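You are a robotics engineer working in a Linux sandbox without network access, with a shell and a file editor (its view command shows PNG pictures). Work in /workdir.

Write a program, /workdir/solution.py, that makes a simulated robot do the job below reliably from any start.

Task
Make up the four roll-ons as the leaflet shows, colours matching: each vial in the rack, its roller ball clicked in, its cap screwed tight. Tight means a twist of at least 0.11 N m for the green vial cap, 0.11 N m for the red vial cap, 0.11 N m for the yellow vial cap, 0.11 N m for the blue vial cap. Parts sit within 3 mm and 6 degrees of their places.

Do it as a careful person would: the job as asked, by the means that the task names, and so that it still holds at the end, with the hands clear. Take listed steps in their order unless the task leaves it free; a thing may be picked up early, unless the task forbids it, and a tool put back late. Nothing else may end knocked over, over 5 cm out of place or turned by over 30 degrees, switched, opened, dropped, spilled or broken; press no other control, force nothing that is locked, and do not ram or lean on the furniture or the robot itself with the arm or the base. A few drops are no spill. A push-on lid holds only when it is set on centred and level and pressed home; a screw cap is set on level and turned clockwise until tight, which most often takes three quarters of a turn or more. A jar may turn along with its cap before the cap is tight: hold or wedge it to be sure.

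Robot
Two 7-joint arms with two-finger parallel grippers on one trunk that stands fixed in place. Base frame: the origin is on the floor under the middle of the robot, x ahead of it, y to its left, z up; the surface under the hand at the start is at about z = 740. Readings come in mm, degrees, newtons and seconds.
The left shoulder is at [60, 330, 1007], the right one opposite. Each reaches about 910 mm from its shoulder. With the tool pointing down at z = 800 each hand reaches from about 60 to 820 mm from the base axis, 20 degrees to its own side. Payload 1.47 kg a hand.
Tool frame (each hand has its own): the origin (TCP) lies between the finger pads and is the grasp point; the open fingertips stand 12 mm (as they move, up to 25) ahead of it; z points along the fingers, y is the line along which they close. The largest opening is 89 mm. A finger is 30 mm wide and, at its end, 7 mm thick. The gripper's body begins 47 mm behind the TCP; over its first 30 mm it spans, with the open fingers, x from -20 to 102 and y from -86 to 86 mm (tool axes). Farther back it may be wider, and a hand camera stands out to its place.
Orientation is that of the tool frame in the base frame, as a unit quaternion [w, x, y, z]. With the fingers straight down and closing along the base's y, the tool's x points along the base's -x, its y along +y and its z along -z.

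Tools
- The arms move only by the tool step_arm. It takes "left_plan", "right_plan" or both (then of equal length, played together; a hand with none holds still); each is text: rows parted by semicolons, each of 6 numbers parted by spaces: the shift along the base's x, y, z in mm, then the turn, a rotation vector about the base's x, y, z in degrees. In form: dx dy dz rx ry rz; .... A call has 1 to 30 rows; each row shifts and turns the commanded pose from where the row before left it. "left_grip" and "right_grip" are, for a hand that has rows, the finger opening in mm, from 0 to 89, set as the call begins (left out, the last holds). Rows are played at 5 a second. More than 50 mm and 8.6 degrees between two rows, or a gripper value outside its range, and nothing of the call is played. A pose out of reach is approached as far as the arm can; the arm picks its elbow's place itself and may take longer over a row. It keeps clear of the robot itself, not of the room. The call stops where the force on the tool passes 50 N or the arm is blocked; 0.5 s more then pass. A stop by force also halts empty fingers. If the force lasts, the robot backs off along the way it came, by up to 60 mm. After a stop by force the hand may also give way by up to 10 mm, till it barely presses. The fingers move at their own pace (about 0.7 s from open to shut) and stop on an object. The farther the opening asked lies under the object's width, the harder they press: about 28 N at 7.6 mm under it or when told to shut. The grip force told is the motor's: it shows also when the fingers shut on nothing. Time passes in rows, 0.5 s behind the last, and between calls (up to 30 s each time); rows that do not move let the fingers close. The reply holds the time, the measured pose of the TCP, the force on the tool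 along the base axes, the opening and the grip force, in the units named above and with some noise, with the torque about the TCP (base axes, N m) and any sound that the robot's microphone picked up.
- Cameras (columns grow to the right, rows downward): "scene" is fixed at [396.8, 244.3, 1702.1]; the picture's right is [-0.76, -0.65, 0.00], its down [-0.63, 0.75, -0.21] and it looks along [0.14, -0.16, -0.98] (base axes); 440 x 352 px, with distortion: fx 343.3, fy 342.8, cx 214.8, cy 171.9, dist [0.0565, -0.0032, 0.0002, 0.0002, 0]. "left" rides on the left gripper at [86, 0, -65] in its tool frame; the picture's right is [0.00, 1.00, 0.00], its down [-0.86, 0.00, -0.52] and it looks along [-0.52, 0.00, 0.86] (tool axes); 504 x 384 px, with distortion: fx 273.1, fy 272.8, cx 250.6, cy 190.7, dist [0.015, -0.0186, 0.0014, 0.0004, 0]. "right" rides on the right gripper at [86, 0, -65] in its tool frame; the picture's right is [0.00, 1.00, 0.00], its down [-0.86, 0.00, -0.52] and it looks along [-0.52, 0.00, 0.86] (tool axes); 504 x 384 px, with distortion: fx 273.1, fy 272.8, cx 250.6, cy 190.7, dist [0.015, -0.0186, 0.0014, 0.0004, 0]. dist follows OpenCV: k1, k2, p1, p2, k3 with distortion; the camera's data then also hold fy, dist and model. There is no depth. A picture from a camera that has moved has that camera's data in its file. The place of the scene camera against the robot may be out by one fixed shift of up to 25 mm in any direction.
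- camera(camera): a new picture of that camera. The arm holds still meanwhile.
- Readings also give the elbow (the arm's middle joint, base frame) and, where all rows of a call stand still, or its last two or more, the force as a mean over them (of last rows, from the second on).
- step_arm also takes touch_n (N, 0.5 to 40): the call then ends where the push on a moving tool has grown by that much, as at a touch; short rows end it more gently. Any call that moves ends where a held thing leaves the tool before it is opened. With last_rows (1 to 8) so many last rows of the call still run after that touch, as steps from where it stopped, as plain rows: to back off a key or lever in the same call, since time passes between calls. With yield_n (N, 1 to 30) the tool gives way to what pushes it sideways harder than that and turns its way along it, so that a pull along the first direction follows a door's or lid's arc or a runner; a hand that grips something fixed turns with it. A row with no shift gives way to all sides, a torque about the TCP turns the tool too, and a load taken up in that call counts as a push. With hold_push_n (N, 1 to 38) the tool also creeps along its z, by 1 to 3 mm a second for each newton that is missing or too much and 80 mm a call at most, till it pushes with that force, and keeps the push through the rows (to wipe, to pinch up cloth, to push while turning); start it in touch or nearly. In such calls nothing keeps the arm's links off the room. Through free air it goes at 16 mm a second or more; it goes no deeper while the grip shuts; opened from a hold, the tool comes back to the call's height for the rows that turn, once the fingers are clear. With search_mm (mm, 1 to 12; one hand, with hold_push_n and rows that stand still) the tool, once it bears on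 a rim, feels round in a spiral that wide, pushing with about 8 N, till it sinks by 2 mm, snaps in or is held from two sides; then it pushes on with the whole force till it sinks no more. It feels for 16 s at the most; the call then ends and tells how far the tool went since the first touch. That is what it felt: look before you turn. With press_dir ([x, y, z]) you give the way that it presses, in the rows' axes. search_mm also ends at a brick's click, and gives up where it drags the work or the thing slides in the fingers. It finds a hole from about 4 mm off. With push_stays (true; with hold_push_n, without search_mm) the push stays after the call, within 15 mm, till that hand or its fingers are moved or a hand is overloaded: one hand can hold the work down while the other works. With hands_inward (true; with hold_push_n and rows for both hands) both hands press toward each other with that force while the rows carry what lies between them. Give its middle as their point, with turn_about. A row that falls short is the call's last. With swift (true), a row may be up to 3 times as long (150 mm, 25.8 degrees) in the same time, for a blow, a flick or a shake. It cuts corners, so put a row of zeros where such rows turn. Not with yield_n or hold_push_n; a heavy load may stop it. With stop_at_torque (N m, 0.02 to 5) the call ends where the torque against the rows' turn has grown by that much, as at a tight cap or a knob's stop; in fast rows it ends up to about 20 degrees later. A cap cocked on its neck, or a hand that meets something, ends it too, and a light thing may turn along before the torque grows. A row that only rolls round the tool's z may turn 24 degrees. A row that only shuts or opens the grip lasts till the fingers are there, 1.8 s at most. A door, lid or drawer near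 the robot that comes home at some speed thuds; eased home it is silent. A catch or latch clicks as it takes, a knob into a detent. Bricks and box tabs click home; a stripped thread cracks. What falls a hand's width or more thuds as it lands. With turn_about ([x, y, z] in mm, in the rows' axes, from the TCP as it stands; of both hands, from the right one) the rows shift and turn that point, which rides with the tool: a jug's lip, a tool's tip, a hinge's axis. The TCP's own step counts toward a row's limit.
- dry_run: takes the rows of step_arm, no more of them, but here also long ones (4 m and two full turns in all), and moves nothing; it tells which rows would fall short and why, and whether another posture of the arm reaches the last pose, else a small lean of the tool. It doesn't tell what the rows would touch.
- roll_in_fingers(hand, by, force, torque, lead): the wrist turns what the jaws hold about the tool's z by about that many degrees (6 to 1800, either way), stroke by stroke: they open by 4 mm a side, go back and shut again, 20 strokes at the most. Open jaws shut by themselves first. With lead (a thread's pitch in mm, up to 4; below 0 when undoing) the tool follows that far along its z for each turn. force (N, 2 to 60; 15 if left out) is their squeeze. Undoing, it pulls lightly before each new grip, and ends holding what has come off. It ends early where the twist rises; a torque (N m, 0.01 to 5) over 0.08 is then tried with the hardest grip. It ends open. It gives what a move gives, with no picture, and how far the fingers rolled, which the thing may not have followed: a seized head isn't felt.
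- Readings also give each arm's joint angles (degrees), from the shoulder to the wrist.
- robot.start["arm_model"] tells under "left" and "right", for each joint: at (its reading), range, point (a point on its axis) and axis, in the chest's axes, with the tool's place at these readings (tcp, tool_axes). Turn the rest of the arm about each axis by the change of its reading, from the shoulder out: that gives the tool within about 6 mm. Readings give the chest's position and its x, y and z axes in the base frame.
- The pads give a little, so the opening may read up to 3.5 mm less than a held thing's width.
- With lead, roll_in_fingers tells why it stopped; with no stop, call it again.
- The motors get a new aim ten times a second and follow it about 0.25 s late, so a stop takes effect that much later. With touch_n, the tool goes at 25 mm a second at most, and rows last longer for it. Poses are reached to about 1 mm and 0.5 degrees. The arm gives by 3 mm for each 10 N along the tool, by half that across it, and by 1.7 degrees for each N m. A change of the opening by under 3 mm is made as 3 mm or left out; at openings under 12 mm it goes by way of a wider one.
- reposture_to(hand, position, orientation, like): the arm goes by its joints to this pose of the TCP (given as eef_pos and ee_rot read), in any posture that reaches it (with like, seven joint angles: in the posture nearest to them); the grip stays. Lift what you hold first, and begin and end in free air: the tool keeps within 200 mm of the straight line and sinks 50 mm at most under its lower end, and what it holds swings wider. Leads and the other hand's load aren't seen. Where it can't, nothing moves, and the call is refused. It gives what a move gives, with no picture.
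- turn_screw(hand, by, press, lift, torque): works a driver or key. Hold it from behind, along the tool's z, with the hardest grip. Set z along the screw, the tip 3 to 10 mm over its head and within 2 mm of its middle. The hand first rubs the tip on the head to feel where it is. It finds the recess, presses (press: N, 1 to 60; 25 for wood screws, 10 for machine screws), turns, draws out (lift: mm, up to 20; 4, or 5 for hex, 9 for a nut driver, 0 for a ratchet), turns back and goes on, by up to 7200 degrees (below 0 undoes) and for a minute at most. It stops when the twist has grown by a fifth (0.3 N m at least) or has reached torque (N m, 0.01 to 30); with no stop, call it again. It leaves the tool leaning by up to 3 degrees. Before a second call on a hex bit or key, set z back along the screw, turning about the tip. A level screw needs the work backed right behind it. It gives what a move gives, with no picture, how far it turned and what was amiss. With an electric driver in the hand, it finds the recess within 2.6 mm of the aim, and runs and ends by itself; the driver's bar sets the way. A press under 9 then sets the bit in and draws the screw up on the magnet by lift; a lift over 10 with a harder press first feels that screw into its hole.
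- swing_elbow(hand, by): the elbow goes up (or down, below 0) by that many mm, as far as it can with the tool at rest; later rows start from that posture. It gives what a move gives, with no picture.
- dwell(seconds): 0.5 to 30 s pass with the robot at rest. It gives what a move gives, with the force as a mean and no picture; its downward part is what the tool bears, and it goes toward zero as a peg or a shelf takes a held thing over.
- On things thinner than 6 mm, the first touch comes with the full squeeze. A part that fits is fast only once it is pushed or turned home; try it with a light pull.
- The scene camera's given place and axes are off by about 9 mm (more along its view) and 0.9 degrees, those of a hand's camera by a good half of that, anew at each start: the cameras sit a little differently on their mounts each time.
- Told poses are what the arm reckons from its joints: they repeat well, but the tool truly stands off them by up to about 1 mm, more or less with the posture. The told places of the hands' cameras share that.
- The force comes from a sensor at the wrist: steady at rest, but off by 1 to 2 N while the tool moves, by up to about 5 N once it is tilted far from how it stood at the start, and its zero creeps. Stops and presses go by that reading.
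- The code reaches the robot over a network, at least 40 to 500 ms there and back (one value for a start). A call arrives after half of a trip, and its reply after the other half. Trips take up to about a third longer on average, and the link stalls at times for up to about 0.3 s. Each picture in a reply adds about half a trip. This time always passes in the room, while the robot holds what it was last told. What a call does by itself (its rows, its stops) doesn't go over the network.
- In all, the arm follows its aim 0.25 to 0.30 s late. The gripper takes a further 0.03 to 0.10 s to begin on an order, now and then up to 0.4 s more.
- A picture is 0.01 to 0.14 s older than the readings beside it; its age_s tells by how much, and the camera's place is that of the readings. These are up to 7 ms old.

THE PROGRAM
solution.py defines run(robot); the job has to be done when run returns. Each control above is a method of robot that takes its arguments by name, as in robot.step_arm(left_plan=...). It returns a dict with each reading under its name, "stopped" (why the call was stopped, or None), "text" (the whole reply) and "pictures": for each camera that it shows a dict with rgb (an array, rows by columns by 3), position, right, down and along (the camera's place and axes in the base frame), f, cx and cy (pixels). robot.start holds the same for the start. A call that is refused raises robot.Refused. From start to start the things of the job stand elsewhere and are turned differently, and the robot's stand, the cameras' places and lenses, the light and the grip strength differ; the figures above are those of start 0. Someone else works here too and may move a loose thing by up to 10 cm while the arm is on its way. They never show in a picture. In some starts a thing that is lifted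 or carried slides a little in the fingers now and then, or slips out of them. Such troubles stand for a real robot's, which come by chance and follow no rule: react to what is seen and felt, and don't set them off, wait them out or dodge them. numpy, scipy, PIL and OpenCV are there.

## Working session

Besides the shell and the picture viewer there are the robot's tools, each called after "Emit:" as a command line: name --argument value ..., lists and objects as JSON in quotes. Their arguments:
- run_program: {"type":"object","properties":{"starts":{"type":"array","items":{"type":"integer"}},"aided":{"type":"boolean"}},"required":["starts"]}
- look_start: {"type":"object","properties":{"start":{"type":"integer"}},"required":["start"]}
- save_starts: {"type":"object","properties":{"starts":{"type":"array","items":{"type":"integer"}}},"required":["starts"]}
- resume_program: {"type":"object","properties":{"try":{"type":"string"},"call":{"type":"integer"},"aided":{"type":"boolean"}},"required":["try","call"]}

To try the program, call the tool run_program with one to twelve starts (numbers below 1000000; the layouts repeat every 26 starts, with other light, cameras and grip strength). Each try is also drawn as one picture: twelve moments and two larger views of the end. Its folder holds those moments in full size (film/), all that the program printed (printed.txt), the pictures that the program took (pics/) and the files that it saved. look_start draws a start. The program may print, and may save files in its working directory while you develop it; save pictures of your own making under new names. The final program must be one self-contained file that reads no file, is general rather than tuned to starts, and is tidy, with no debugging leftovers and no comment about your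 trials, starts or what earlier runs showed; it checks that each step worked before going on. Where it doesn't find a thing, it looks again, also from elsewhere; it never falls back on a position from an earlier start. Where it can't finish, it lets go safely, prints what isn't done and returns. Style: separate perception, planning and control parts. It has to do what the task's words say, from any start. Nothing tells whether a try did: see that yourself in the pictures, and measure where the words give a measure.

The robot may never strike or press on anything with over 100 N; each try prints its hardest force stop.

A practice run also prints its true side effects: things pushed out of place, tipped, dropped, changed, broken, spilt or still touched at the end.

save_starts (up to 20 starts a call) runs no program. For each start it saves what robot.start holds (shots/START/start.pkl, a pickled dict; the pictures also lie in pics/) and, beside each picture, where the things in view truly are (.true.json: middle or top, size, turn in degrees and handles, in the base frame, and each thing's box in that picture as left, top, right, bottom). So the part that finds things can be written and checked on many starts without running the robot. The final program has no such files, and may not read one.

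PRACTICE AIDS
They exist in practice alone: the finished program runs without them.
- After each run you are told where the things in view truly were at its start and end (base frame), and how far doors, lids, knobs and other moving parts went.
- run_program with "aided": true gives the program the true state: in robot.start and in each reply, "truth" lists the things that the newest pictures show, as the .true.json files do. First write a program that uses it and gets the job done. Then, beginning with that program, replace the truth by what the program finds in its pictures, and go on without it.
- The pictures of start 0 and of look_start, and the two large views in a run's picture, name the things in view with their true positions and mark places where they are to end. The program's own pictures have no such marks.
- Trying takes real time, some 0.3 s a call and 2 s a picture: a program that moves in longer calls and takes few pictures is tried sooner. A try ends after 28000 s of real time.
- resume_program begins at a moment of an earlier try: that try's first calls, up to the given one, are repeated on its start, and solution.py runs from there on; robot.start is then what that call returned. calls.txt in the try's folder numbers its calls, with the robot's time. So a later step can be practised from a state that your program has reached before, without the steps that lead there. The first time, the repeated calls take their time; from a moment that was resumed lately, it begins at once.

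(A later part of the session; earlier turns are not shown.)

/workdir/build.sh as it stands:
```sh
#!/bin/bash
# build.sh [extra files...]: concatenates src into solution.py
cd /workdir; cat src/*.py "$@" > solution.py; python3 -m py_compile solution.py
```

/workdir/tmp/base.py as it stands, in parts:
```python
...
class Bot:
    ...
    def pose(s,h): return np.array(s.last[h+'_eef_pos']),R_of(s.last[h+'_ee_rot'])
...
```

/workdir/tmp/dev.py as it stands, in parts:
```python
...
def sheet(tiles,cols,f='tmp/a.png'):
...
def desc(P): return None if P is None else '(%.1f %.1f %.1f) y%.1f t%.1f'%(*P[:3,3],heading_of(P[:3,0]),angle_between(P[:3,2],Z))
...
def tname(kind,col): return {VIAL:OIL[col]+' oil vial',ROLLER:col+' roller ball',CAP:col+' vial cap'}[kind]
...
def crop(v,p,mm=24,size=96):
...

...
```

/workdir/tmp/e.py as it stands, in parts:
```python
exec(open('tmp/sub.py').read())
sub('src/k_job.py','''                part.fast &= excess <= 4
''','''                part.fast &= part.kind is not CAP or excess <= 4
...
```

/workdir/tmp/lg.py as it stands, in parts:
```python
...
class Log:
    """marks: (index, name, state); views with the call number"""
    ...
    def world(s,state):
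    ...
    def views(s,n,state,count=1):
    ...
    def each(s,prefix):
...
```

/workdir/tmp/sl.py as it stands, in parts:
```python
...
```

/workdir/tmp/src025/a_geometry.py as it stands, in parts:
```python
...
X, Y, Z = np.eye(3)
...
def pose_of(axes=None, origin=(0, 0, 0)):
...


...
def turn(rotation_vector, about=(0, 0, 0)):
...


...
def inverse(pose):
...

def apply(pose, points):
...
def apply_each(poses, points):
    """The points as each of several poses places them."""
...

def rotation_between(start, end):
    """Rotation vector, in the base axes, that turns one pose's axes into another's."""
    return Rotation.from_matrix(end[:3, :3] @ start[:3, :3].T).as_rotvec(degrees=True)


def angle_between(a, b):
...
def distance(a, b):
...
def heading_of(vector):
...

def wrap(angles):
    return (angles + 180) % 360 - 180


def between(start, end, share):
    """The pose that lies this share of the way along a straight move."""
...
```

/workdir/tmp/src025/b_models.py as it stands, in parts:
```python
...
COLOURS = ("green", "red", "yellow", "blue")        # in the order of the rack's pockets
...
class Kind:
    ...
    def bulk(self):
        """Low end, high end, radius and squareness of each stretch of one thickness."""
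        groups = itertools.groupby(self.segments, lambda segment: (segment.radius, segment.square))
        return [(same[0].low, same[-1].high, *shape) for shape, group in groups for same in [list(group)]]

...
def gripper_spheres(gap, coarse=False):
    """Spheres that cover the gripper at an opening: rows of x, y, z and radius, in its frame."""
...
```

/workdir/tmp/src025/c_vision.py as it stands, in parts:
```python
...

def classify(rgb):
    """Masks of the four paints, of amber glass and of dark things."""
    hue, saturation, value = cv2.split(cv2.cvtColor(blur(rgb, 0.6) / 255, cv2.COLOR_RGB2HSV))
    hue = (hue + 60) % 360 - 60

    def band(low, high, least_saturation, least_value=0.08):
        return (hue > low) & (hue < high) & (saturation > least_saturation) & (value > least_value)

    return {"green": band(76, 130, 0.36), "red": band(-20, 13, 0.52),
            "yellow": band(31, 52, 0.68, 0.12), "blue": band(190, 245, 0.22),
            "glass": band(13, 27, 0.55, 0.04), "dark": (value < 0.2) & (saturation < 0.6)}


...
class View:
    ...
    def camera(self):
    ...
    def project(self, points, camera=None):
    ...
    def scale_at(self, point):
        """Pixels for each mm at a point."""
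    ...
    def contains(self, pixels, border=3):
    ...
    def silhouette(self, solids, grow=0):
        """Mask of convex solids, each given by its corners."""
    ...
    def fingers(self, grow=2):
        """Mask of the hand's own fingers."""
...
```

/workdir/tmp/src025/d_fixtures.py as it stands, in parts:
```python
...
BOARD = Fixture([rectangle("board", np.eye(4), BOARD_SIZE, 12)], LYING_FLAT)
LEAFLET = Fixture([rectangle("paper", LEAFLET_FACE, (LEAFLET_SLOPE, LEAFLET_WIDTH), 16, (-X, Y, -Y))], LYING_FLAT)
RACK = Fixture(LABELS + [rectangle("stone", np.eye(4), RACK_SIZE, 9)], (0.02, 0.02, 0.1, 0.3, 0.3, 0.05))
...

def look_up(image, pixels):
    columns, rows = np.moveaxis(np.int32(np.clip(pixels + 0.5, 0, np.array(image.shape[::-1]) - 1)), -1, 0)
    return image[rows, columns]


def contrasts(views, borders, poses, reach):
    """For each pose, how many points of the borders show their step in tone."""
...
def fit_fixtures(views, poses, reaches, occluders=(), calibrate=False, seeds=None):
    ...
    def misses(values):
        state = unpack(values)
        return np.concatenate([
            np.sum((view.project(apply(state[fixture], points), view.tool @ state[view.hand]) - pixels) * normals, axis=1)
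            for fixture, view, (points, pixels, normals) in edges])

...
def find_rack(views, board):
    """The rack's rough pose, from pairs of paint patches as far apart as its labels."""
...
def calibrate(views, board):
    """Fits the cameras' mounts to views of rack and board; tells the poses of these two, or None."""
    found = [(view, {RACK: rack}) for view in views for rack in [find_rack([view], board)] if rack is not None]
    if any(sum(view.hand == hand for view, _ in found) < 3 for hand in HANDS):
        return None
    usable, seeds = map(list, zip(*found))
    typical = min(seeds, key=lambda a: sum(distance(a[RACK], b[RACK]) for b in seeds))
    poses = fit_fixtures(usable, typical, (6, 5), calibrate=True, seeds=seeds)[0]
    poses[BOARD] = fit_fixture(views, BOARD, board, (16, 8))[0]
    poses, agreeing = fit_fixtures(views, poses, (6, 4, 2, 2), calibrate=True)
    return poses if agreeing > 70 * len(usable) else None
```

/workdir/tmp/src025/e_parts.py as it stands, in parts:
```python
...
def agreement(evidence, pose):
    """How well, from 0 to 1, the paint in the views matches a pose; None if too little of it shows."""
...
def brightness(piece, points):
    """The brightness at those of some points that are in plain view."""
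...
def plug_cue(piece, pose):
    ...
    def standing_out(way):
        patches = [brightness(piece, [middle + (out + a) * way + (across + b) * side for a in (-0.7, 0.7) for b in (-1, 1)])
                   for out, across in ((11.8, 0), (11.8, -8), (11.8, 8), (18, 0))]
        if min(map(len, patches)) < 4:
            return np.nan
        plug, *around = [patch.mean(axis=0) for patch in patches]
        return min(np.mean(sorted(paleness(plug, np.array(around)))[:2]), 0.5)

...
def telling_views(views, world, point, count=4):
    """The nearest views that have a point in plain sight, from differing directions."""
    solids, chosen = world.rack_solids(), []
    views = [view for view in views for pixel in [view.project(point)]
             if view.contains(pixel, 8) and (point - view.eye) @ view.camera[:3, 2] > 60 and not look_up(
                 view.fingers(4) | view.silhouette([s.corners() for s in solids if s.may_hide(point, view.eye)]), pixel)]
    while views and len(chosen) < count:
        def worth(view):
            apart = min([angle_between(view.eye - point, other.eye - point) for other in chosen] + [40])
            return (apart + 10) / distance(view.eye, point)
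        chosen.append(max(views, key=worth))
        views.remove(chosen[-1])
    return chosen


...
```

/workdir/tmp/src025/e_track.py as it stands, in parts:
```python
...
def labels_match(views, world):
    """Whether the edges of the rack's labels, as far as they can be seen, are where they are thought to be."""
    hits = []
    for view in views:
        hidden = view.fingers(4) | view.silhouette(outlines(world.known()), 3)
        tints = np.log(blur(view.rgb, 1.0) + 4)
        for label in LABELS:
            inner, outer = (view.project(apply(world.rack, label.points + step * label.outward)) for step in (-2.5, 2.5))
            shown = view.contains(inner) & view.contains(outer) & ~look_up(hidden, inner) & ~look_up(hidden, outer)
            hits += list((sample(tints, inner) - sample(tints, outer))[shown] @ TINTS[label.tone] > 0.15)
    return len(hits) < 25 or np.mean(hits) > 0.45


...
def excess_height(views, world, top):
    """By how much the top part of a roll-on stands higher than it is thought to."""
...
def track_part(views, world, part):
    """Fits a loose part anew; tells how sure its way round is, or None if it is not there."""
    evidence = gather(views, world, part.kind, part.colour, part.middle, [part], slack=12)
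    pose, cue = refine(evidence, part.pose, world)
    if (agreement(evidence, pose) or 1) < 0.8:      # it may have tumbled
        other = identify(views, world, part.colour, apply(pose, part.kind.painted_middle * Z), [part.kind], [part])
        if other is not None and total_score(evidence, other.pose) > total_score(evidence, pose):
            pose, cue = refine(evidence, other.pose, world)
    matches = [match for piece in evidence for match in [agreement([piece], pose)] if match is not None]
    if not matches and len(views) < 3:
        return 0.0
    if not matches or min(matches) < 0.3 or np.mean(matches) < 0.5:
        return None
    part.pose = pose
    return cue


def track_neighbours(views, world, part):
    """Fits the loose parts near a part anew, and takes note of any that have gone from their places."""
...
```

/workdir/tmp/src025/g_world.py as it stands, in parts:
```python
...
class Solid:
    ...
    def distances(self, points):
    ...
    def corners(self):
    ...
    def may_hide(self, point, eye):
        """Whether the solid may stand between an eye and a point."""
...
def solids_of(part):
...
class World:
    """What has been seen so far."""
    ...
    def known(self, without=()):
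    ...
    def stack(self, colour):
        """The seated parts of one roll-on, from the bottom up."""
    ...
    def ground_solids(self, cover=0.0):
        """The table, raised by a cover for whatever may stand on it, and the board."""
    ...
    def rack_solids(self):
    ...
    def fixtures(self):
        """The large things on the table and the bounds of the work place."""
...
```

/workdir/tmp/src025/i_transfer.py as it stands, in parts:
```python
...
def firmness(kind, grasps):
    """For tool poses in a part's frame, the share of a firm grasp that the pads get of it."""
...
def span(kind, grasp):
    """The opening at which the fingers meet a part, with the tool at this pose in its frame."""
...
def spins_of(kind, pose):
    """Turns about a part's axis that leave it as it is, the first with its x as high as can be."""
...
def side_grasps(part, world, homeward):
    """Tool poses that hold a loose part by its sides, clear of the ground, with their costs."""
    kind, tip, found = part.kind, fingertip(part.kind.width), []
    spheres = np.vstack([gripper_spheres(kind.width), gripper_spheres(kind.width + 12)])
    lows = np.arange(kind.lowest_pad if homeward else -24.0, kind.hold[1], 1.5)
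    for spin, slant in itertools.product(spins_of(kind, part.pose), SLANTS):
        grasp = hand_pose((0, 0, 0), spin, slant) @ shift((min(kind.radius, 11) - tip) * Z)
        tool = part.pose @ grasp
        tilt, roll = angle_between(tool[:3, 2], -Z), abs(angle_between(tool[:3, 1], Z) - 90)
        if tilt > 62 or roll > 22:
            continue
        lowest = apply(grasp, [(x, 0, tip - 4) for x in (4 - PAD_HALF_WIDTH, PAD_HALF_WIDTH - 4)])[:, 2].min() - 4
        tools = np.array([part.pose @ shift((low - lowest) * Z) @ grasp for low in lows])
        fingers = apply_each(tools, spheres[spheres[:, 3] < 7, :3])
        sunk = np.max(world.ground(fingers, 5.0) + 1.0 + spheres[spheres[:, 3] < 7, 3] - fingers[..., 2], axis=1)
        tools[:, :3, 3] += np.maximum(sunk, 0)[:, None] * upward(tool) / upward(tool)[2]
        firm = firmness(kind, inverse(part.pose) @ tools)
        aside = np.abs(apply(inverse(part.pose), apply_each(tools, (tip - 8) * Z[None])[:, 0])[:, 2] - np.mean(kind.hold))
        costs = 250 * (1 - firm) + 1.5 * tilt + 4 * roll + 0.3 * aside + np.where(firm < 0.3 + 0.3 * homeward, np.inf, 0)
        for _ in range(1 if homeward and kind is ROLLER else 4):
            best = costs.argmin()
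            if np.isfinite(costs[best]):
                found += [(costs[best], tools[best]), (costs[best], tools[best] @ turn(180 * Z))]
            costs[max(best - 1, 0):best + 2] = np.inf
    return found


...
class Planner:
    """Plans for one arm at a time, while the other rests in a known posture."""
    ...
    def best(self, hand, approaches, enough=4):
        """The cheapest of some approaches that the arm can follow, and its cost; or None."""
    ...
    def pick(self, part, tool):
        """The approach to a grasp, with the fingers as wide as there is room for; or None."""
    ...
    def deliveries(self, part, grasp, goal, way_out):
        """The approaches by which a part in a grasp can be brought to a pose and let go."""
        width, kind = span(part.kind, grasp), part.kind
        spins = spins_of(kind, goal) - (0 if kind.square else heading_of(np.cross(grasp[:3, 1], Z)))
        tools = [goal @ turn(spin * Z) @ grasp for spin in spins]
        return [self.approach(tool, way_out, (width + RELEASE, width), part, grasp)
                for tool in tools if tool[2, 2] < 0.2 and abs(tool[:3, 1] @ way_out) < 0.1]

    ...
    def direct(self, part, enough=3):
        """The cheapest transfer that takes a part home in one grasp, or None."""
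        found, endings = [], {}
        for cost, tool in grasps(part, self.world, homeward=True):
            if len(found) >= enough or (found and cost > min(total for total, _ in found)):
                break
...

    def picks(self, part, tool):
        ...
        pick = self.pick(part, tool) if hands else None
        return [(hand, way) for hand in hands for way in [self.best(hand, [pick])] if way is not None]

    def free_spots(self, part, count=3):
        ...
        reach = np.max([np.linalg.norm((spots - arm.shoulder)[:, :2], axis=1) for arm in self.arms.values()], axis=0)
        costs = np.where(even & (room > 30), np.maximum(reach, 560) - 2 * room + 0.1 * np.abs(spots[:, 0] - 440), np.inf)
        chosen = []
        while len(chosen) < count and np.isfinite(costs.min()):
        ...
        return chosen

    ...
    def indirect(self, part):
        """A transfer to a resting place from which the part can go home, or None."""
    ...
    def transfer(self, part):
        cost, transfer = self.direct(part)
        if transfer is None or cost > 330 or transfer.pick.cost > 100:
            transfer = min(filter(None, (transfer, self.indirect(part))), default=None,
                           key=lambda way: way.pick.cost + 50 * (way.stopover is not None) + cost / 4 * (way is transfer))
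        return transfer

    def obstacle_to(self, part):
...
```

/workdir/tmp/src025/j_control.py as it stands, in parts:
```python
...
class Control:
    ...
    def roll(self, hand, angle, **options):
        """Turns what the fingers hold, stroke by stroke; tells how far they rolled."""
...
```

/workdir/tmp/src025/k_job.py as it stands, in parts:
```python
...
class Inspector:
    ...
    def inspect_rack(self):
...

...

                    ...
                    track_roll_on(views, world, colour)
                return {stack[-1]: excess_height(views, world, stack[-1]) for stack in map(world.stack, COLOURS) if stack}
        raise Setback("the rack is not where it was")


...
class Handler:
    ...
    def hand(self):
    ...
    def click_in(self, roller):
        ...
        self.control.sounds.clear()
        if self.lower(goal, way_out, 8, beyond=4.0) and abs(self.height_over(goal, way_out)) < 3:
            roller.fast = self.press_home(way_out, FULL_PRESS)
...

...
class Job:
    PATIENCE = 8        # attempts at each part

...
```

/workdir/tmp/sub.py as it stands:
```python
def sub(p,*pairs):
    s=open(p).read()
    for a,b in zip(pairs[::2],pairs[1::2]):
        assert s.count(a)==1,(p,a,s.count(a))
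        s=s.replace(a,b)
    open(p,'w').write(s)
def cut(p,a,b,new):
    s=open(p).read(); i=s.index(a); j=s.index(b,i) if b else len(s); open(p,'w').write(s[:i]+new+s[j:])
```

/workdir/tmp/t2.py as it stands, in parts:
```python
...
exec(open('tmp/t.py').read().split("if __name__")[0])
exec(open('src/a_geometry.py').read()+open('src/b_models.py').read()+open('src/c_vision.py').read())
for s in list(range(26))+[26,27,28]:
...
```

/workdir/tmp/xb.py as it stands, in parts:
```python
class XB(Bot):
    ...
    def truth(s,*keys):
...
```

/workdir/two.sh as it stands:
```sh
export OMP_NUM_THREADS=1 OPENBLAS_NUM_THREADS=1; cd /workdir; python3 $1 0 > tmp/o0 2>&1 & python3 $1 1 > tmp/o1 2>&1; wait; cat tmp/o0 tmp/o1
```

```bash
cd /workdir && cat > tmp/q.py <<'E'
exec(open('/workdir/tmp/lg.py').read())
L=Log('025_start85'); ims=[]
T={t['name']:t for t in L.st['truth']}; print(T.get('roll-on kit board'))
for n,name,state,w,p in L.each('is_still_there red roller'):
    if n>400: break
    v=L.views(n,state,1)[0]; t=v.truth[tname(p.kind,p.colour)]
    k=[c for c in L.calls[n:n+6] if 'touch_n' in c[2] and (c[3]['stopped'] or n>390)][-1]; r=k[3]
    tool=pose_of(Rotation.from_quat(np.roll(r['left_ee_rot'],-1)).as_matrix(),r['left_eef_pos']); gap=r['left_finger_gap']
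    sp=gripper_spheres(round(gap)); c=apply(tool,sp[:,:3])
    d={nm:(s.distances(c)-sp[:,3]) for nm,s in [('table',w.ground_solids()[0]),('board',w.ground_solids()[1]),('leaf',w.fixtures()[1]),('roller',solids_of(p)[1])]}
    print(n,'err',np.array(t['centre'])-p.middle,'in board',apply(inverse(w.board),p.middle),'axis',heading_of(p.pose[:3,2]),'closing',heading_of(tool[:3,1]),'toolz',tool[:3,2],{a:(round(b.min(),1),sp[b.argmin()].round(0).tolist()) for a,b in d.items()},'M',r['left_moment'])
    im=crop(v,p.middle,45,420); 
    cc=v.project(p.middle); kk=420/(90*v.scale_at(p.middle))
    for q in v.project(apply(w.board,BOARD.borders[0].points)): cv2.circle(im,np.int32((q-cc)*kk+210),2,(0,255,255),-1)
    for q in v.project(apply(w.leaflet,LEAFLET.borders[0].points)): cv2.circle(im,np.int32((q-cc)*kk+210),2,(255,0,255),-1)
    ims.append(im)
print(desc(w.board),desc(w.leaflet))
sheet(ims,3)
E
python3 tmp/q.py
```

```text
{'name': 'roll-on kit board', 'centre': [670.0, 8.0, 749.0], 'size': [580.0, 260.0, 18.0], 'yaw': -89.0, 'tilt': 0, 'foot_top_z': [740.0, 758.0]}
224 err [ 0.1 -0.1 -0.5] in board [141.9 197.5  -0.5] axis 27.216862063436615 closing -62.79305743613972 toolz [ 0.6  0.3 -0.7] {'table': (np.float64(10.6), [-12.0, 16.0, 22.0, 4.0]), 'board': (np.float64(7.2), [-12.0, -16.0, 22.0, 4.0]), 'leaf': (np.float64(4.6), [12.0, 16.0, 22.0, 4.0]), 'roller': (np.float64(6.2), [-12.0, -16.0, 22.0, 4.0])} M [0.08, 0.01, 0.02]
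319 err [-0.2 -0.2 -0.5] in board [142.1 197.6  -0.5] axis 27.59042709215834 closing -62.58989428290562 toolz [ 0.6  0.3 -0.7] {'table': (np.float64(8.0), [-12.0, 16.0, 22.0, 4.0]), 'board': (np.float64(5.3), [-12.0, -16.0, 18.0, 4.0]), 'leaf': (np.float64(3.6), [12.0, 16.0, 22.0, 4.0]), 'roller': (np.float64(5.9), [-12.0, -16.0, 22.0, 4.0])} M [0.07, 0.06, 0.05]
338 err [ 0.2 -0.7 -0.5] in board [141.7 198.1  -0.5] axis 25.721235367997693 closing -64.65366361366911 toolz [ 0.5  0.1 -0.9] {'table': (np.float64(7.1), [-12.0, -14.0, 22.0, 4.0]), 'board': (np.float64(5.3), [-12.0, -14.0, 18.0, 4.0]), 'leaf': (np.float64(3.5), [12.0, 14.0, 22.0, 4.0]), 'roller': (np.float64(3.1), [-12.0, -14.0, 22.0, 4.0])} M [0.07, 0.07, 0.02]
359 err [-0.1 -1.2 -0.5] in board [142.1 198.6  -0.5] axis 27.137625915469126 closing -62.65494279132065 toolz [ 0.6  0.3 -0.7] {'table': (np.float64(6.6), [-12.0, -16.0, 22.0, 4.0]), 'board': (np.float64(4.6), [-12.0, -16.0, 18.0, 4.0]), 'leaf': (np.float64(2.8), [12.0, 16.0, 22.0, 4.0]), 'roller': (np.float64(4.7), [-12.0, -16.0, 22.0, 4.0])} M [0.06, 0.03, 0.04]
376 err [ 0.3 -0.5 -0.5] in board [141.7 197.9  -0.5] axis 25.153466444788446 closing -64.85550503952143 toolz [ 0.5  0.1 -0.9] {'table': (np.float64(5.7), [-12.0, -14.0, 22.0, 4.0]), 'board': (np.float64(4.1), [-12.0, -14.0, 18.0, 4.0]), 'leaf': (np.float64(2.7), [12.0, 14.0, 22.0, 4.0]), 'roller': (np.float64(3.7), [-12.0, -14.0, 22.0, 4.0])} M [0.09, 0.08, 0.03]
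397 err [ 0.  -0.6 -0.5] in board [142.  198.   -0.5] axis 24.510109464742587 closing -65.5484249024286 toolz [ 0.6  0.3 -0.7] {'table': (np.float64(3.8), [-12.0, -16.0, 22.0, 4.0]), 'board': (np.float64(2.6), [-12.0, -16.0, 13.0, 4.0]), 'leaf': (np.float64(2.6), [12.0, 16.0, 22.0, 4.0]), 'roller': (np.float64(5.4), [-12.0, -16.0, 22.0, 4.0])} M [0.05, 0.05, 0.03]
(669.9 8.2 748.0) y0.6 t0.0 (830.1 9.5 740.0) y-0.0 t0.0
```

View /workdir/tmp/a.png

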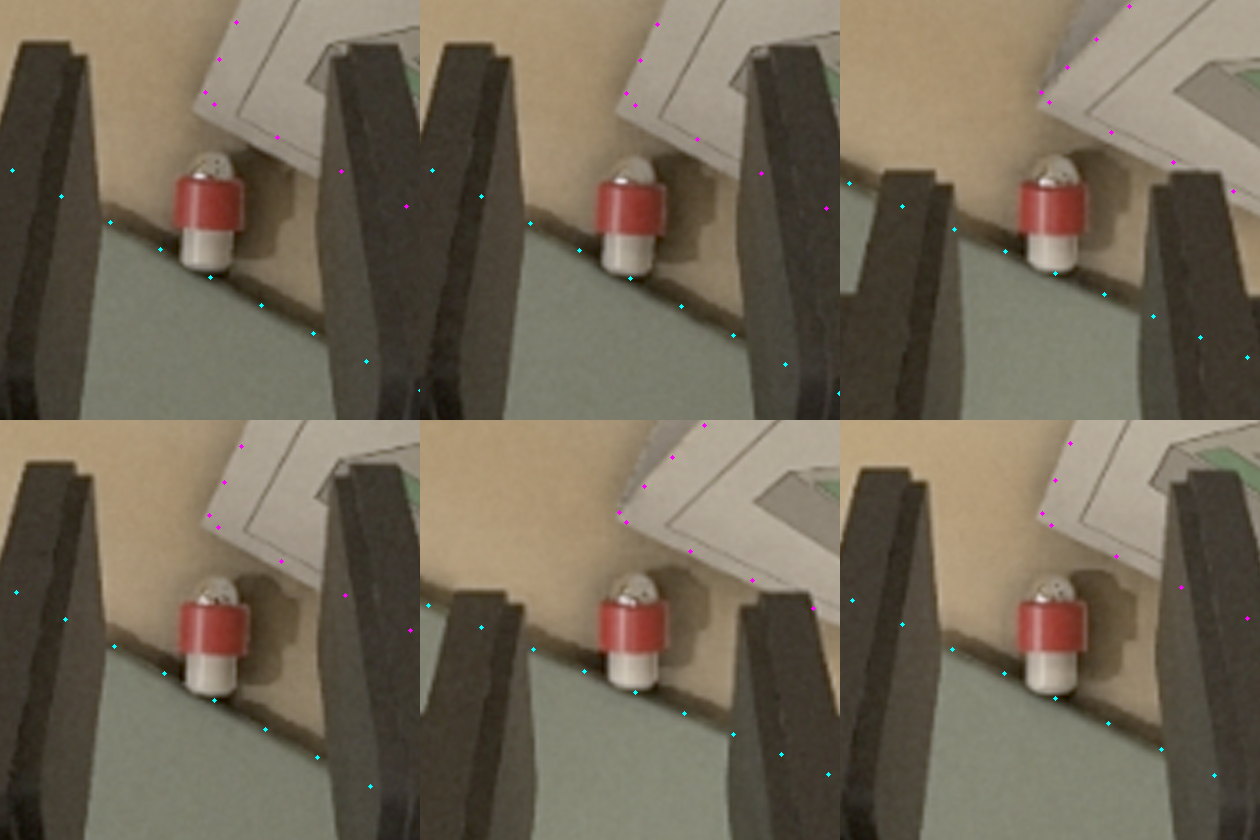

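```bash
cd /workdir && cat tmp/replan.py; cat tmp/lay.py | head -50
```

```text
exec(open('/workdir/tmp/lg.py').read())
runs=sorted(r for r in glob.glob('runs/019_*')+glob.glob('runs/022_*') if glob.glob(r+'/log.pkl'))
import re
for run in runs[int(sys.argv[1])::2]:
    tr=[l for l in open(run+'/trace.txt') if ' transfer(' in l]
    if not any('STOPOVER' in l for l in tr): continue
    L=Log(run[5:])
    for (n,name,state,w,p),line in zip(L.each('transfer'),tr):
        if 'STOPOVER' not in line: continue
        pl=Planner(w,L.arms,state['resting']); t=time.time(); T=pl.transfer(p)
        old=re.search(r'-> (.*) STOP',line).group(1)
        if T is None: print(run[5:],n,p,old,'=> None'); continue
        g=inverse(p.pose)@T.pick.path[-1]; s=span(p.kind,g)
        new='%s tilt%.0f open%.0f cost%.0f'%(T.hand,angle_between(T.pick.path[-1][:3,2],-Z),T.pick.opening,T.pick.cost)
        if new!=old or s>p.kind.width+3: print(run[5:],n,p,old,'=>',new if new!=old else '','ENDS' if s>p.kind.width+3 else 'firm%.1f'%firmness(p.kind,g),'direct' if T.stopover is None else '','%.0fs'%(time.time()-t))
exec(open('/workdir/tmp/dev.py').read())
def world_of(s):
    W=pickle.load(open(f'tmp/worlds{s%2}.pkl','rb'))
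    w=World(); w.rack,w.board,w.leaflet,D,rest=W[s]
    for p in w.parts.values(): p.pose=D[str(p)]
    st=pickle.load(open(f'shots/{s}/start.pkl','rb')); ch=pose_of(np.array(st['chest axes']).T,st['chest position']); arms={h:Arm(st['arm_model'][h],ch) for h in HANDS}
    return w,Planner(w,arms,rest)
def advance(w,kind,colour):
    for k in KINDS:
        for c in COLOURS:
            p=w.parts[k,c]
            if (k,c)==(kind,colour): return p
            p.pose=w.seat(p); p.seated=True
```

```bash
cd /workdir && cat > tmp/gap.py <<'E'
# plans near the leaflet with several skins
exec(open('/workdir/tmp/lg.py').read())
runs=sorted(r for a in ('023*','024*','025*') for r in glob.glob('runs/'+a) if glob.glob(r+'/log.pkl'))
old=World.fixtures
def describe(T,p,w):
    if T is None: return 'None'
    tool=T.pick.path[-1]; g=inverse(p.pose)@tool; s=span(p.kind,g); sp=gripper_spheres(round(T.pick.opening))
    d=(old(w)[1].distances(apply(tool,sp[:,:3]))-sp[:,3]).min()
    return '%s tilt%.0f open%.0f c%.0f %s leaf%.1f%s'%(T.hand[0],angle_between(tool[:3,2],-Z),T.pick.opening,T.pick.cost,'ENDS' if s>p.kind.width+3 else 'firm%.1f'%firmness(p.kind,g),d,'' if T.stopover is None else ' S')
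for run in runs[int(sys.argv[1])::2]:
    L=Log(run[5:]); seen=set()
    for n,name,state,w,p in L.each('transfer'):
        if old(w)[1].distances(p.middle)>32 or str(p) in seen: continue
        seen.add(str(p)); out=[]
        for skin in (0,2.5):
            def fx(s):
                f=old(s); f[1].skin=skin; return f
            World.fixtures=fx
            out.append(describe(Planner(w,L.arms,state['resting']).transfer(p),p,w))
        print(run[5:],n,p,' | '.join(out),flush=True)
E
time sh two.sh tmp/gap.py
```

```text
023_start59 215 red roller ball None | None
024_start74 177 green roller ball r tilt16 open31 c6 firm1.0 leaf8.7 S | r tilt16 open31 c15 firm1.0 leaf10.3 S
024_start74 237 yellow roller ball l tilt60 open40 c31 ENDS leaf3.7 S | l tilt60 open40 c71 ENDS leaf4.8 S
025_start84 134 blue vial r tilt15 open40 c30 firm1.0 leaf4.2 S | l tilt37 open40 c54 firm1.0 leaf5.9 S
025_start84 375 blue roller ball l tilt31 open26 c70 firm0.8 leaf2.9 S | l tilt31 open22 c164 firm0.8 leaf4.2 S
025_start86 165 green roller ball None | None
023_start58 144 blue vial r tilt16 open40 c38 firm1.0 leaf3.6 S | l tilt38 open40 c65 firm1.0 leaf5.4 S
023_start58 370 blue roller ball l tilt17 open26 c65 firm1.0 leaf3.1 S | l tilt30 open26 c76 firm1.0 leaf5.2 S
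023_start60 172 green roller ball r tilt45 open41 c72 ENDS leaf3.2 S | None
024_start67 299 blue roller ball l tilt60 open31 c6 firm1.0 leaf8.5 S | l tilt60 open31 c16 firm1.0 leaf8.5 S
024_start67 404 green cap r tilt30 open51 c22 ENDS leaf6.0 S | r tilt45 open51 c19 ENDS leaf9.4 S
025_start77 92 green vial l tilt60 open31 c170 firm1.0 leaf1.6 S | None
025_start77 355 blue roller ball r tilt45 open41 c127 ENDS leaf3.4 S | None
025_start85 220 red roller ball l tilt45 open26 c141 firm0.7 leaf1.1 S | None
real	0m23.049s
user	0m38.323s
sys	0m1.848s
```

```bash
cd /workdir && export OMP_NUM_THREADS=1 OPENBLAS_NUM_THREADS=1; (python3 tmp/sl.py 0 '024*' '025*' > tmp/o0 & python3 tmp/sl.py 1 '024*' '025*' > tmp/o1; wait); cat tmp/o0 tmp/o1 | cut -c1-150; grep -v -E "REFUSED|track_roll|track_rack|excess" runs/025_start87/trace.txt | grep -B8 -A14 -E "left the tool" | cut -c1-220
```

```text
024_start70 327 blue roller ball got -1.00 true 3.1 tool axes [-1.8  0.2  2.6] tilt 90 toolz -0.7
024_start72 82 red vial got 24.00 true 22.7 tool axes [-0.8 -0.1 22.7] tilt 14 toolz -1.0
024_start74 621 blue cap got 5.50 true -3.2 tool axes [ 3.2 -0.1 -3. ] tilt 3 toolz -0.0
025_start78 55 green vial got 25.00 true 17.5 tool axes [ 2.2  0.8 17.5] tilt 8 toolz -1.0
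025_start78 160 blue vial got 29.50 true 25.2 tool axes [ 0.7 -1.1 25.2] tilt 6 toolz -1.0
025_start78 227 blue vial got 27.00 true 24.4 tool axes [ 1.1  0.6 24.4] tilt 3 toolz -1.0
025_start78 257 blue vial got -4.00 true 0.1 tool axes [-0.7 -0.1  0.1] tilt 0 toolz -1.0
025_start78 455 green roller ball got -3.50 true 0.5 tool axes [-0.5 -1.1  0.5] tilt 90 toolz -1.0
024_start71 344 blue roller ball got 9.00 true -0.0 tool axes [ 0.5 -0.7 -0. ] tilt 90 toolz -1.0
025_start77 102 green vial got 3.00 true -0.6 tool axes [-0.2  0.  -1.5] tilt 90 toolz -0.5
025_start79 54 green vial got -3.50 true 0.2 tool axes [-0.2 -0.9  0.2] tilt 0 toolz -1.0
025_start79 85 red vial got -3.00 true 1.6 tool axes [-1.   0.2  1.5] tilt 0 toolz -1.0
025_start79 87 red vial got -2.00 true 1.8 tool axes [-1.3 -0.1  1.7] tilt 0 toolz -1.0
025_start79 147 blue vial got -3.00 true 1.1 tool axes [-0.8  1.   1.1] tilt 0 toolz -1.0
025_start79 565 blue cap got 1.50 true -2.1 tool axes [2.1 0.  1. ] tilt 3 toolz 0.0
025_start81 186 green roller ball got -4.00 true 0.5 tool axes [0.4 0.3 0.8] tilt 90 toolz -0.9
 573 1340s search(yellow cap) -> None 
 578 1345s track_part(yellow cap) -> 0.50 moved [0.5 0.2 0. ] turned 0.7
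 578 1346s transfer(yellow cap) -> right tilt0 open40 cost0 
 582 1350s is_still_there(yellow cap) -> True 
 587 1357s lower() -> False height -0.5 lateral 0.7 force [-0.2  0.1 -0.6]
 589 1360s slide_in_fingers(yellow cap) -> -1.00 
 590 1363s pick_up(yellow cap) -> None gap 23.6
 591 1364s slide_in_fingers(yellow cap) -> 0.00 
Setback: the right arm was stopped: stopped (right hand): the held thing left the tool; the commanded pose is now the measured one.
 593 1368s recover() -> None gap 0.0
 604 1385s search(yellow cap) -> None 
 608 1389s track_part(yellow cap) -> 0.43 moved [0.3 0.9 0. ] turned 0.5
 608 1390s transfer(yellow cap) -> right tilt0 open40 cost0 
 611 1393s is_still_there(yellow cap) -> True 
 616 1400s lower() -> False height -1.0 lateral 0.2 force [-0.4  0.2 -0.3]
 618 1402s slide_in_fingers(yellow cap) -> 0.00 
 619 1406s pick_up(yellow cap) -> None gap 24.0
 620 1407s slide_in_fingers(yellow cap) -> -0.50 
 627 1421s slide_in_fingers(yellow cap) -> 0.50 
 629 1431s lower() -> True height 1.4 lateral 0.5 force [-0.8  0.5  0.2]
 629 1431s feel_in() -> 1.40 
 631 1435s fit_in() -> None gap 33.6
 647 1460s lower() -> False height -0.1 lateral 0.1 force [0.5 1.7 0. ]
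```

```bash
cd /workdir && python3 - <<'E'
exec(open('tmp/sub.py').read())
sub('src/k_job.py','PATIENCE = 8        # attempts at each part','PATIENCE = 12       # attempts at each part','way_out, 8, beyond=4.0)','way_out, 8, beyond=6.0)')
E
cat > tmp/lint.py <<'E'
import ast,re,glob,collections,symtable
src=''.join(open(f).read() for f in sorted(glob.glob('src/*.py'))); t=ast.parse(src)
words=collections.Counter(re.findall(r'\w+',src))
for n in ast.walk(t):
    names=[]
    if isinstance(n,(ast.FunctionDef,ast.ClassDef)): names=[n.name]
    elif isinstance(n,(ast.Import,ast.ImportFrom)): names=[a.asname or a.name for a in n.names]
    elif isinstance(n,ast.Name) and isinstance(n.ctx,ast.Store): names=[n.id]
    elif isinstance(n,ast.Attribute) and isinstance(n.ctx,ast.Store): names=[n.attr]
    for x in names:
        if words[x]<2 and not x.startswith('_'): print('unused',x,n.lineno)
    if isinstance(n,ast.FunctionDef):
        loads={m.id for m in ast.walk(n) if isinstance(m,ast.Name) and isinstance(m.ctx,ast.Load)}
        for m in ast.walk(n):
            if isinstance(m,ast.Name) and isinstance(m.ctx,ast.Store) and m.id not in loads and m.id!='_': print('unused local',n.name,m.id)
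        for a in n.args.args:
            if a.arg not in loads and a.arg!='self': print('unused arg',n.name,a.arg)
for f in sorted(glob.glob('src/*.py')):
    for i,l in enumerate(open(f),1):
        if len(l.rstrip('\n'))>120: print(f,i,len(l)-1)
print(len(src.splitlines()),'lines')
E
python3 tmp/lint.py
```

```text
unused wrap 103
unused arg variety sight
unused arg liking tool
unused arg liking tool
src/d_fixtures.py 122 122
src/e_parts.py 159 124
src/e_parts.py 237 121
src/e_track.py 21 121
src/i_transfer.py 88 122
src/i_transfer.py 89 121
src/i_transfer.py 246 121
src/i_transfer.py 292 122
src/k_job.py 178 122
2395 lines
```

```bash
cd /workdir && python3 - <<'E'
exec(open('tmp/sub.py').read())
sub('src/a_geometry.py','''def wrap(angles):
    return (angles + 180) % 360 - 180


''','')
s=''.join(open(f).read() for f in __import__('glob').glob('src/*.py'))
import re; print([m for m in re.findall(r'.*\bbetween\(.*',s) if 'angle_between' not in m and 'rotation_between(' not in m])
look='''def look_up(image, pixels):
    columns, rows = np.moveaxis(np.int32(np.clip(pixels + 0.5, 0, np.array(image.shape[::-1]) - 1)), -1, 0)
    return image[rows, columns]


'''
sub('src/d_fixtures.py',look,'','''        return np.concatenate([
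            np.sum((view.project(apply(state[fixture], points), view.tool @ state[view.hand]) - pixels) * normals, axis=1)
            for fixture, view, (points, pixels, normals) in edges])''','''        return np.concatenate([
            np.sum(normals * (view.project(apply(state[fixture], points), view.tool @ state[view.hand]) - pixels), 1)
            for fixture, view, (points, pixels, normals) in edges])''')
sub('src/c_vision.py','def classify(rgb):',look.replace('pixels):\n','pixels):\n    """The values of a one-channel image at the pixels nearest to (column, row) places."""\n')+'def classify(rgb):')
sub('src/e_parts.py','''        patches = [brightness(piece, [middle + (out + a) * way + (across + b) * side for a in (-0.7, 0.7) for b in (-1, 1)])
                   for out, across in ((11.8, 0), (11.8, -8), (11.8, 8), (18, 0))]''','''        spots = middle + np.array([a * way + b * side for a in (-0.7, 0.7) for b in (-1, 1)])
        patches = [brightness(piece, spots + out * way + across * side)
                   for out, across in ((11.8, 0), (11.8, -8), (11.8, 8), (18, 0))]''',
'''    solids, chosen = world.rack_solids(), []
    views = [view for view in views for pixel in [view.project(point)]
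             if view.contains(pixel, 8) and (point - view.eye) @ view.camera[:3, 2] > 60 and not look_up(
                 view.fingers(4) | view.silhouette([s.corners() for s in solids if s.may_hide(point, view.eye)]), pixel)]
    while views and len(chosen) < count:
        def worth(view):
            apart = min([angle_between(view.eye - point, other.eye - point) for other in chosen] + [40])
            return (apart + 10) / distance(view.eye, point)
        chosen.append''','''    def shows(view):
        pixel = view.project(point)
        rack = [solid.corners() for solid in world.rack_solids() if solid.may_hide(point, view.eye)]
        return (view.contains(pixel, 8) and (point - view.eye) @ view.camera[:3, 2] > 60
                and not look_up(view.fingers(4) | view.silhouette(rack), pixel))

    def worth(view):
        apart = min([angle_between(view.eye - point, other.eye - point) for other in chosen] + [40])
        return (apart + 10) / distance(view.eye, point)

    views, chosen = list(filter(shows, views)), []
    while views and len(chosen) < count:
        chosen.append''')
sub('src/e_track.py','''            inner, outer = (view.project(apply(world.rack, label.points + step * label.outward)) for step in (-2.5, 2.5))''','''            inner, outer = (view.project(apply(world.rack, label.points + step * label.outward))
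                            for step in (-2.5, 2.5))''','''    matches = [match for piece in evidence for match in [agreement([piece], pose)] if match is not None]''','''    matches = [match for piece in evidence if (match := agreement([piece], pose)) is not None]''')
sub('src/b_models.py','''        groups = itertools.groupby(self.segments, lambda segment: (segment.radius, segment.square))
        return [(same[0].low, same[-1].high, *shape) for shape, group in groups for same in [list(group)]]''','''        runs = [list(same) for _, same in itertools.groupby(self.segments, lambda s: (s.radius, s.square))]
        return [(same[0].low, same[-1].high, same[0].radius, same[0].square) for same in runs]''')
sub('src/i_transfer.py','''        aside = np.abs(apply(inverse(part.pose), apply_each(tools, (tip - 8) * Z[None])[:, 0])[:, 2] - np.mean(kind.hold))
        costs = 250 * (1 - firm) + 1.5 * tilt + 4 * roll + 0.3 * aside + np.where(firm < 0.3 + 0.3 * homeward, np.inf, 0)
''','''        pads = apply(inverse(part.pose), apply_each(tools, (tip - 8) * Z[None])[:, 0])
        costs = 250 * (1 - firm) + 1.5 * tilt + 4 * roll + 0.3 * np.abs(pads[:, 2] - np.mean(kind.hold))
        costs[firm < 0.3 + 0.3 * homeward] = np.inf
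''','''        costs = np.where(even & (room > 30), np.maximum(reach, 560) - 2 * room + 0.1 * np.abs(spots[:, 0] - 440), np.inf)
''','''        costs = np.maximum(reach, 560) - 2 * room + 0.1 * np.abs(spots[:, 0] - 440)
        costs[~even | (room <= 30)] = np.inf
''','''        cost, transfer = self.direct(part)
        if transfer is None or cost > 330 or transfer.pick.cost > 100:
            transfer = min(filter(None, (transfer, self.indirect(part))), default=None,
                           key=lambda way: way.pick.cost + 50 * (way.stopover is not None) + cost / 4 * (way is transfer))
        return transfer
''','''        """The direct transfer of a part, unless that is awkward and one with a stopover is less so; or None."""
        cost, direct = self.direct(part)
        if direct is not None and cost <= 330 and direct.pick.cost <= 100:
            return direct
        return min(filter(None, (direct, self.indirect(part))), default=None,
                   key=lambda way: way.pick.cost + (cost / 4 if way is direct else 50))
''','''        spins = spins_of(kind, goal) - (0 if kind.square else heading_of(np.cross(grasp[:3, 1], Z)))
        tools = [goal @ turn(spin * Z) @ grasp for spin in spins]''','''        angles = spins_of(kind, goal) - (0 if kind.square else heading_of(np.cross(grasp[:3, 1], Z)))
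        tools = [goal @ turn(angle * Z) @ grasp for angle in angles]''','''        return [(hand, way) for hand in hands for way in [self.best(hand, [pick])] if way is not None]''','''        return [(hand, way) for hand in hands if (way := self.best(hand, [pick])) is not None]''','''"""The cheapest transfer that takes a part home in one grasp, or None."""''','''"""The cost and the cheapest transfer that takes a part home in one grasp, or None for that."""''')
sub('src/d_fixtures.py','''    found = [(view, {RACK: rack}) for view in views for rack in [find_rack([view], board)] if rack is not None]''','''    found = [(view, {RACK: rack}) for view in views if (rack := find_rack([view], board)) is not None]''')
sub('src/k_job.py','''                return {stack[-1]: excess_height(views, world, stack[-1]) for stack in map(world.stack, COLOURS) if stack}
''','''                tops = [stack[-1] for stack in map(world.stack, COLOURS) if stack]
                return {top: excess_height(views, world, top) for top in tops}
''')
E
grep -n "between(" src/*.py | grep -v -E "angle_between|rotation_between\(" ; grep -n "def between" -A5 src/a_geometry.py; python3 tmp/lint.py
```

```text
['def between(start, end, share):']
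src/a_geometry.py:103:def between(start, end, share):
103:def between(start, end, share):
104-    """The pose that lies this share of the way along a straight move."""
105-    return (shift(share * (end[:3, 3] - start[:3, 3]))
106-            @ turn(share * rotation_between(start, end), start[:3, 3]) @ start)
unused arg variety sight
unused arg liking tool
unused arg liking tool
2402 lines
```

```bash
cd /workdir && python3 - <<'E'
s=open('src/a_geometry.py').read(); s=s[:s.index('\n\ndef between(')]; open('src/a_geometry.py','w').write(s)
s=open('tmp/lint.py').read().replace("words=collections.Counter(re.findall(r'\\w+',src))","words=collections.Counter([n.id for n in ast.walk(t) if isinstance(n,ast.Name) and isinstance(n.ctx,ast.Load)]*2+[n.attr for n in ast.walk(t) if isinstance(n,ast.Attribute) and isinstance(n.ctx,ast.Load)]*2)")
open('tmp/lint.py','w').write(s)
E
python3 tmp/lint.py; tail -c 200 src/a_geometry.py | cat -A | tail -3
cat > tmp/reg.py <<'E'
import sys,glob
which=['src','tmp/src025'][int(sys.argv[1])]
s=open('/workdir/tmp/lg.py').read().replace("exec(open('/workdir/tmp/dev.py').read())","exec(open('/workdir/tmp/dev.py').read().replace('src/*.py',which+'/*.py'))")
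exec(s); out=[]
for run in ('025_start85','025_start77'):
    L=Log(run)
    for n,name,state,w,p in L.each('transfer'):
        T=Planner(w,L.arms,state['resting']).transfer(p); out.append(None if T is None else (T.hand,T.pick.path.round(3).tolist(),T.stopover is None))
    for n,name,state,w,p in L.each('track_part'):
        vs=L.views(n,state,2); c=track_part(vs,w,p); track_neighbours(vs,w,p); out.append((c,[q.pose.round(3).tolist() for q in w.known()]))
import hashlib; print(len(out),hashlib.md5(repr(out).encode()).hexdigest())
E
time sh two.sh tmp/reg.py
```

```text
unused arg variety sight
unused arg liking tool
unused arg liking tool
2396 lines
$
def ramp(x, zero, one):$
    return np.clip((x - zero) / (one - zero), 0, 1)$
75 f97f334dfe80a8ce1eb2dc22f9aa77cc
75 f97f334dfe80a8ce1eb2dc22f9aa77cc
real	0m36.249s
user	1m11.316s
sys	0m0.249s
```

```bash
cd /workdir && sh build.sh && wc -l solution.py && grep -n -E "pickle|open\(|truth|trace" solution.py; cp -r src tmp/src026
```

```text
2396 solution.py
```

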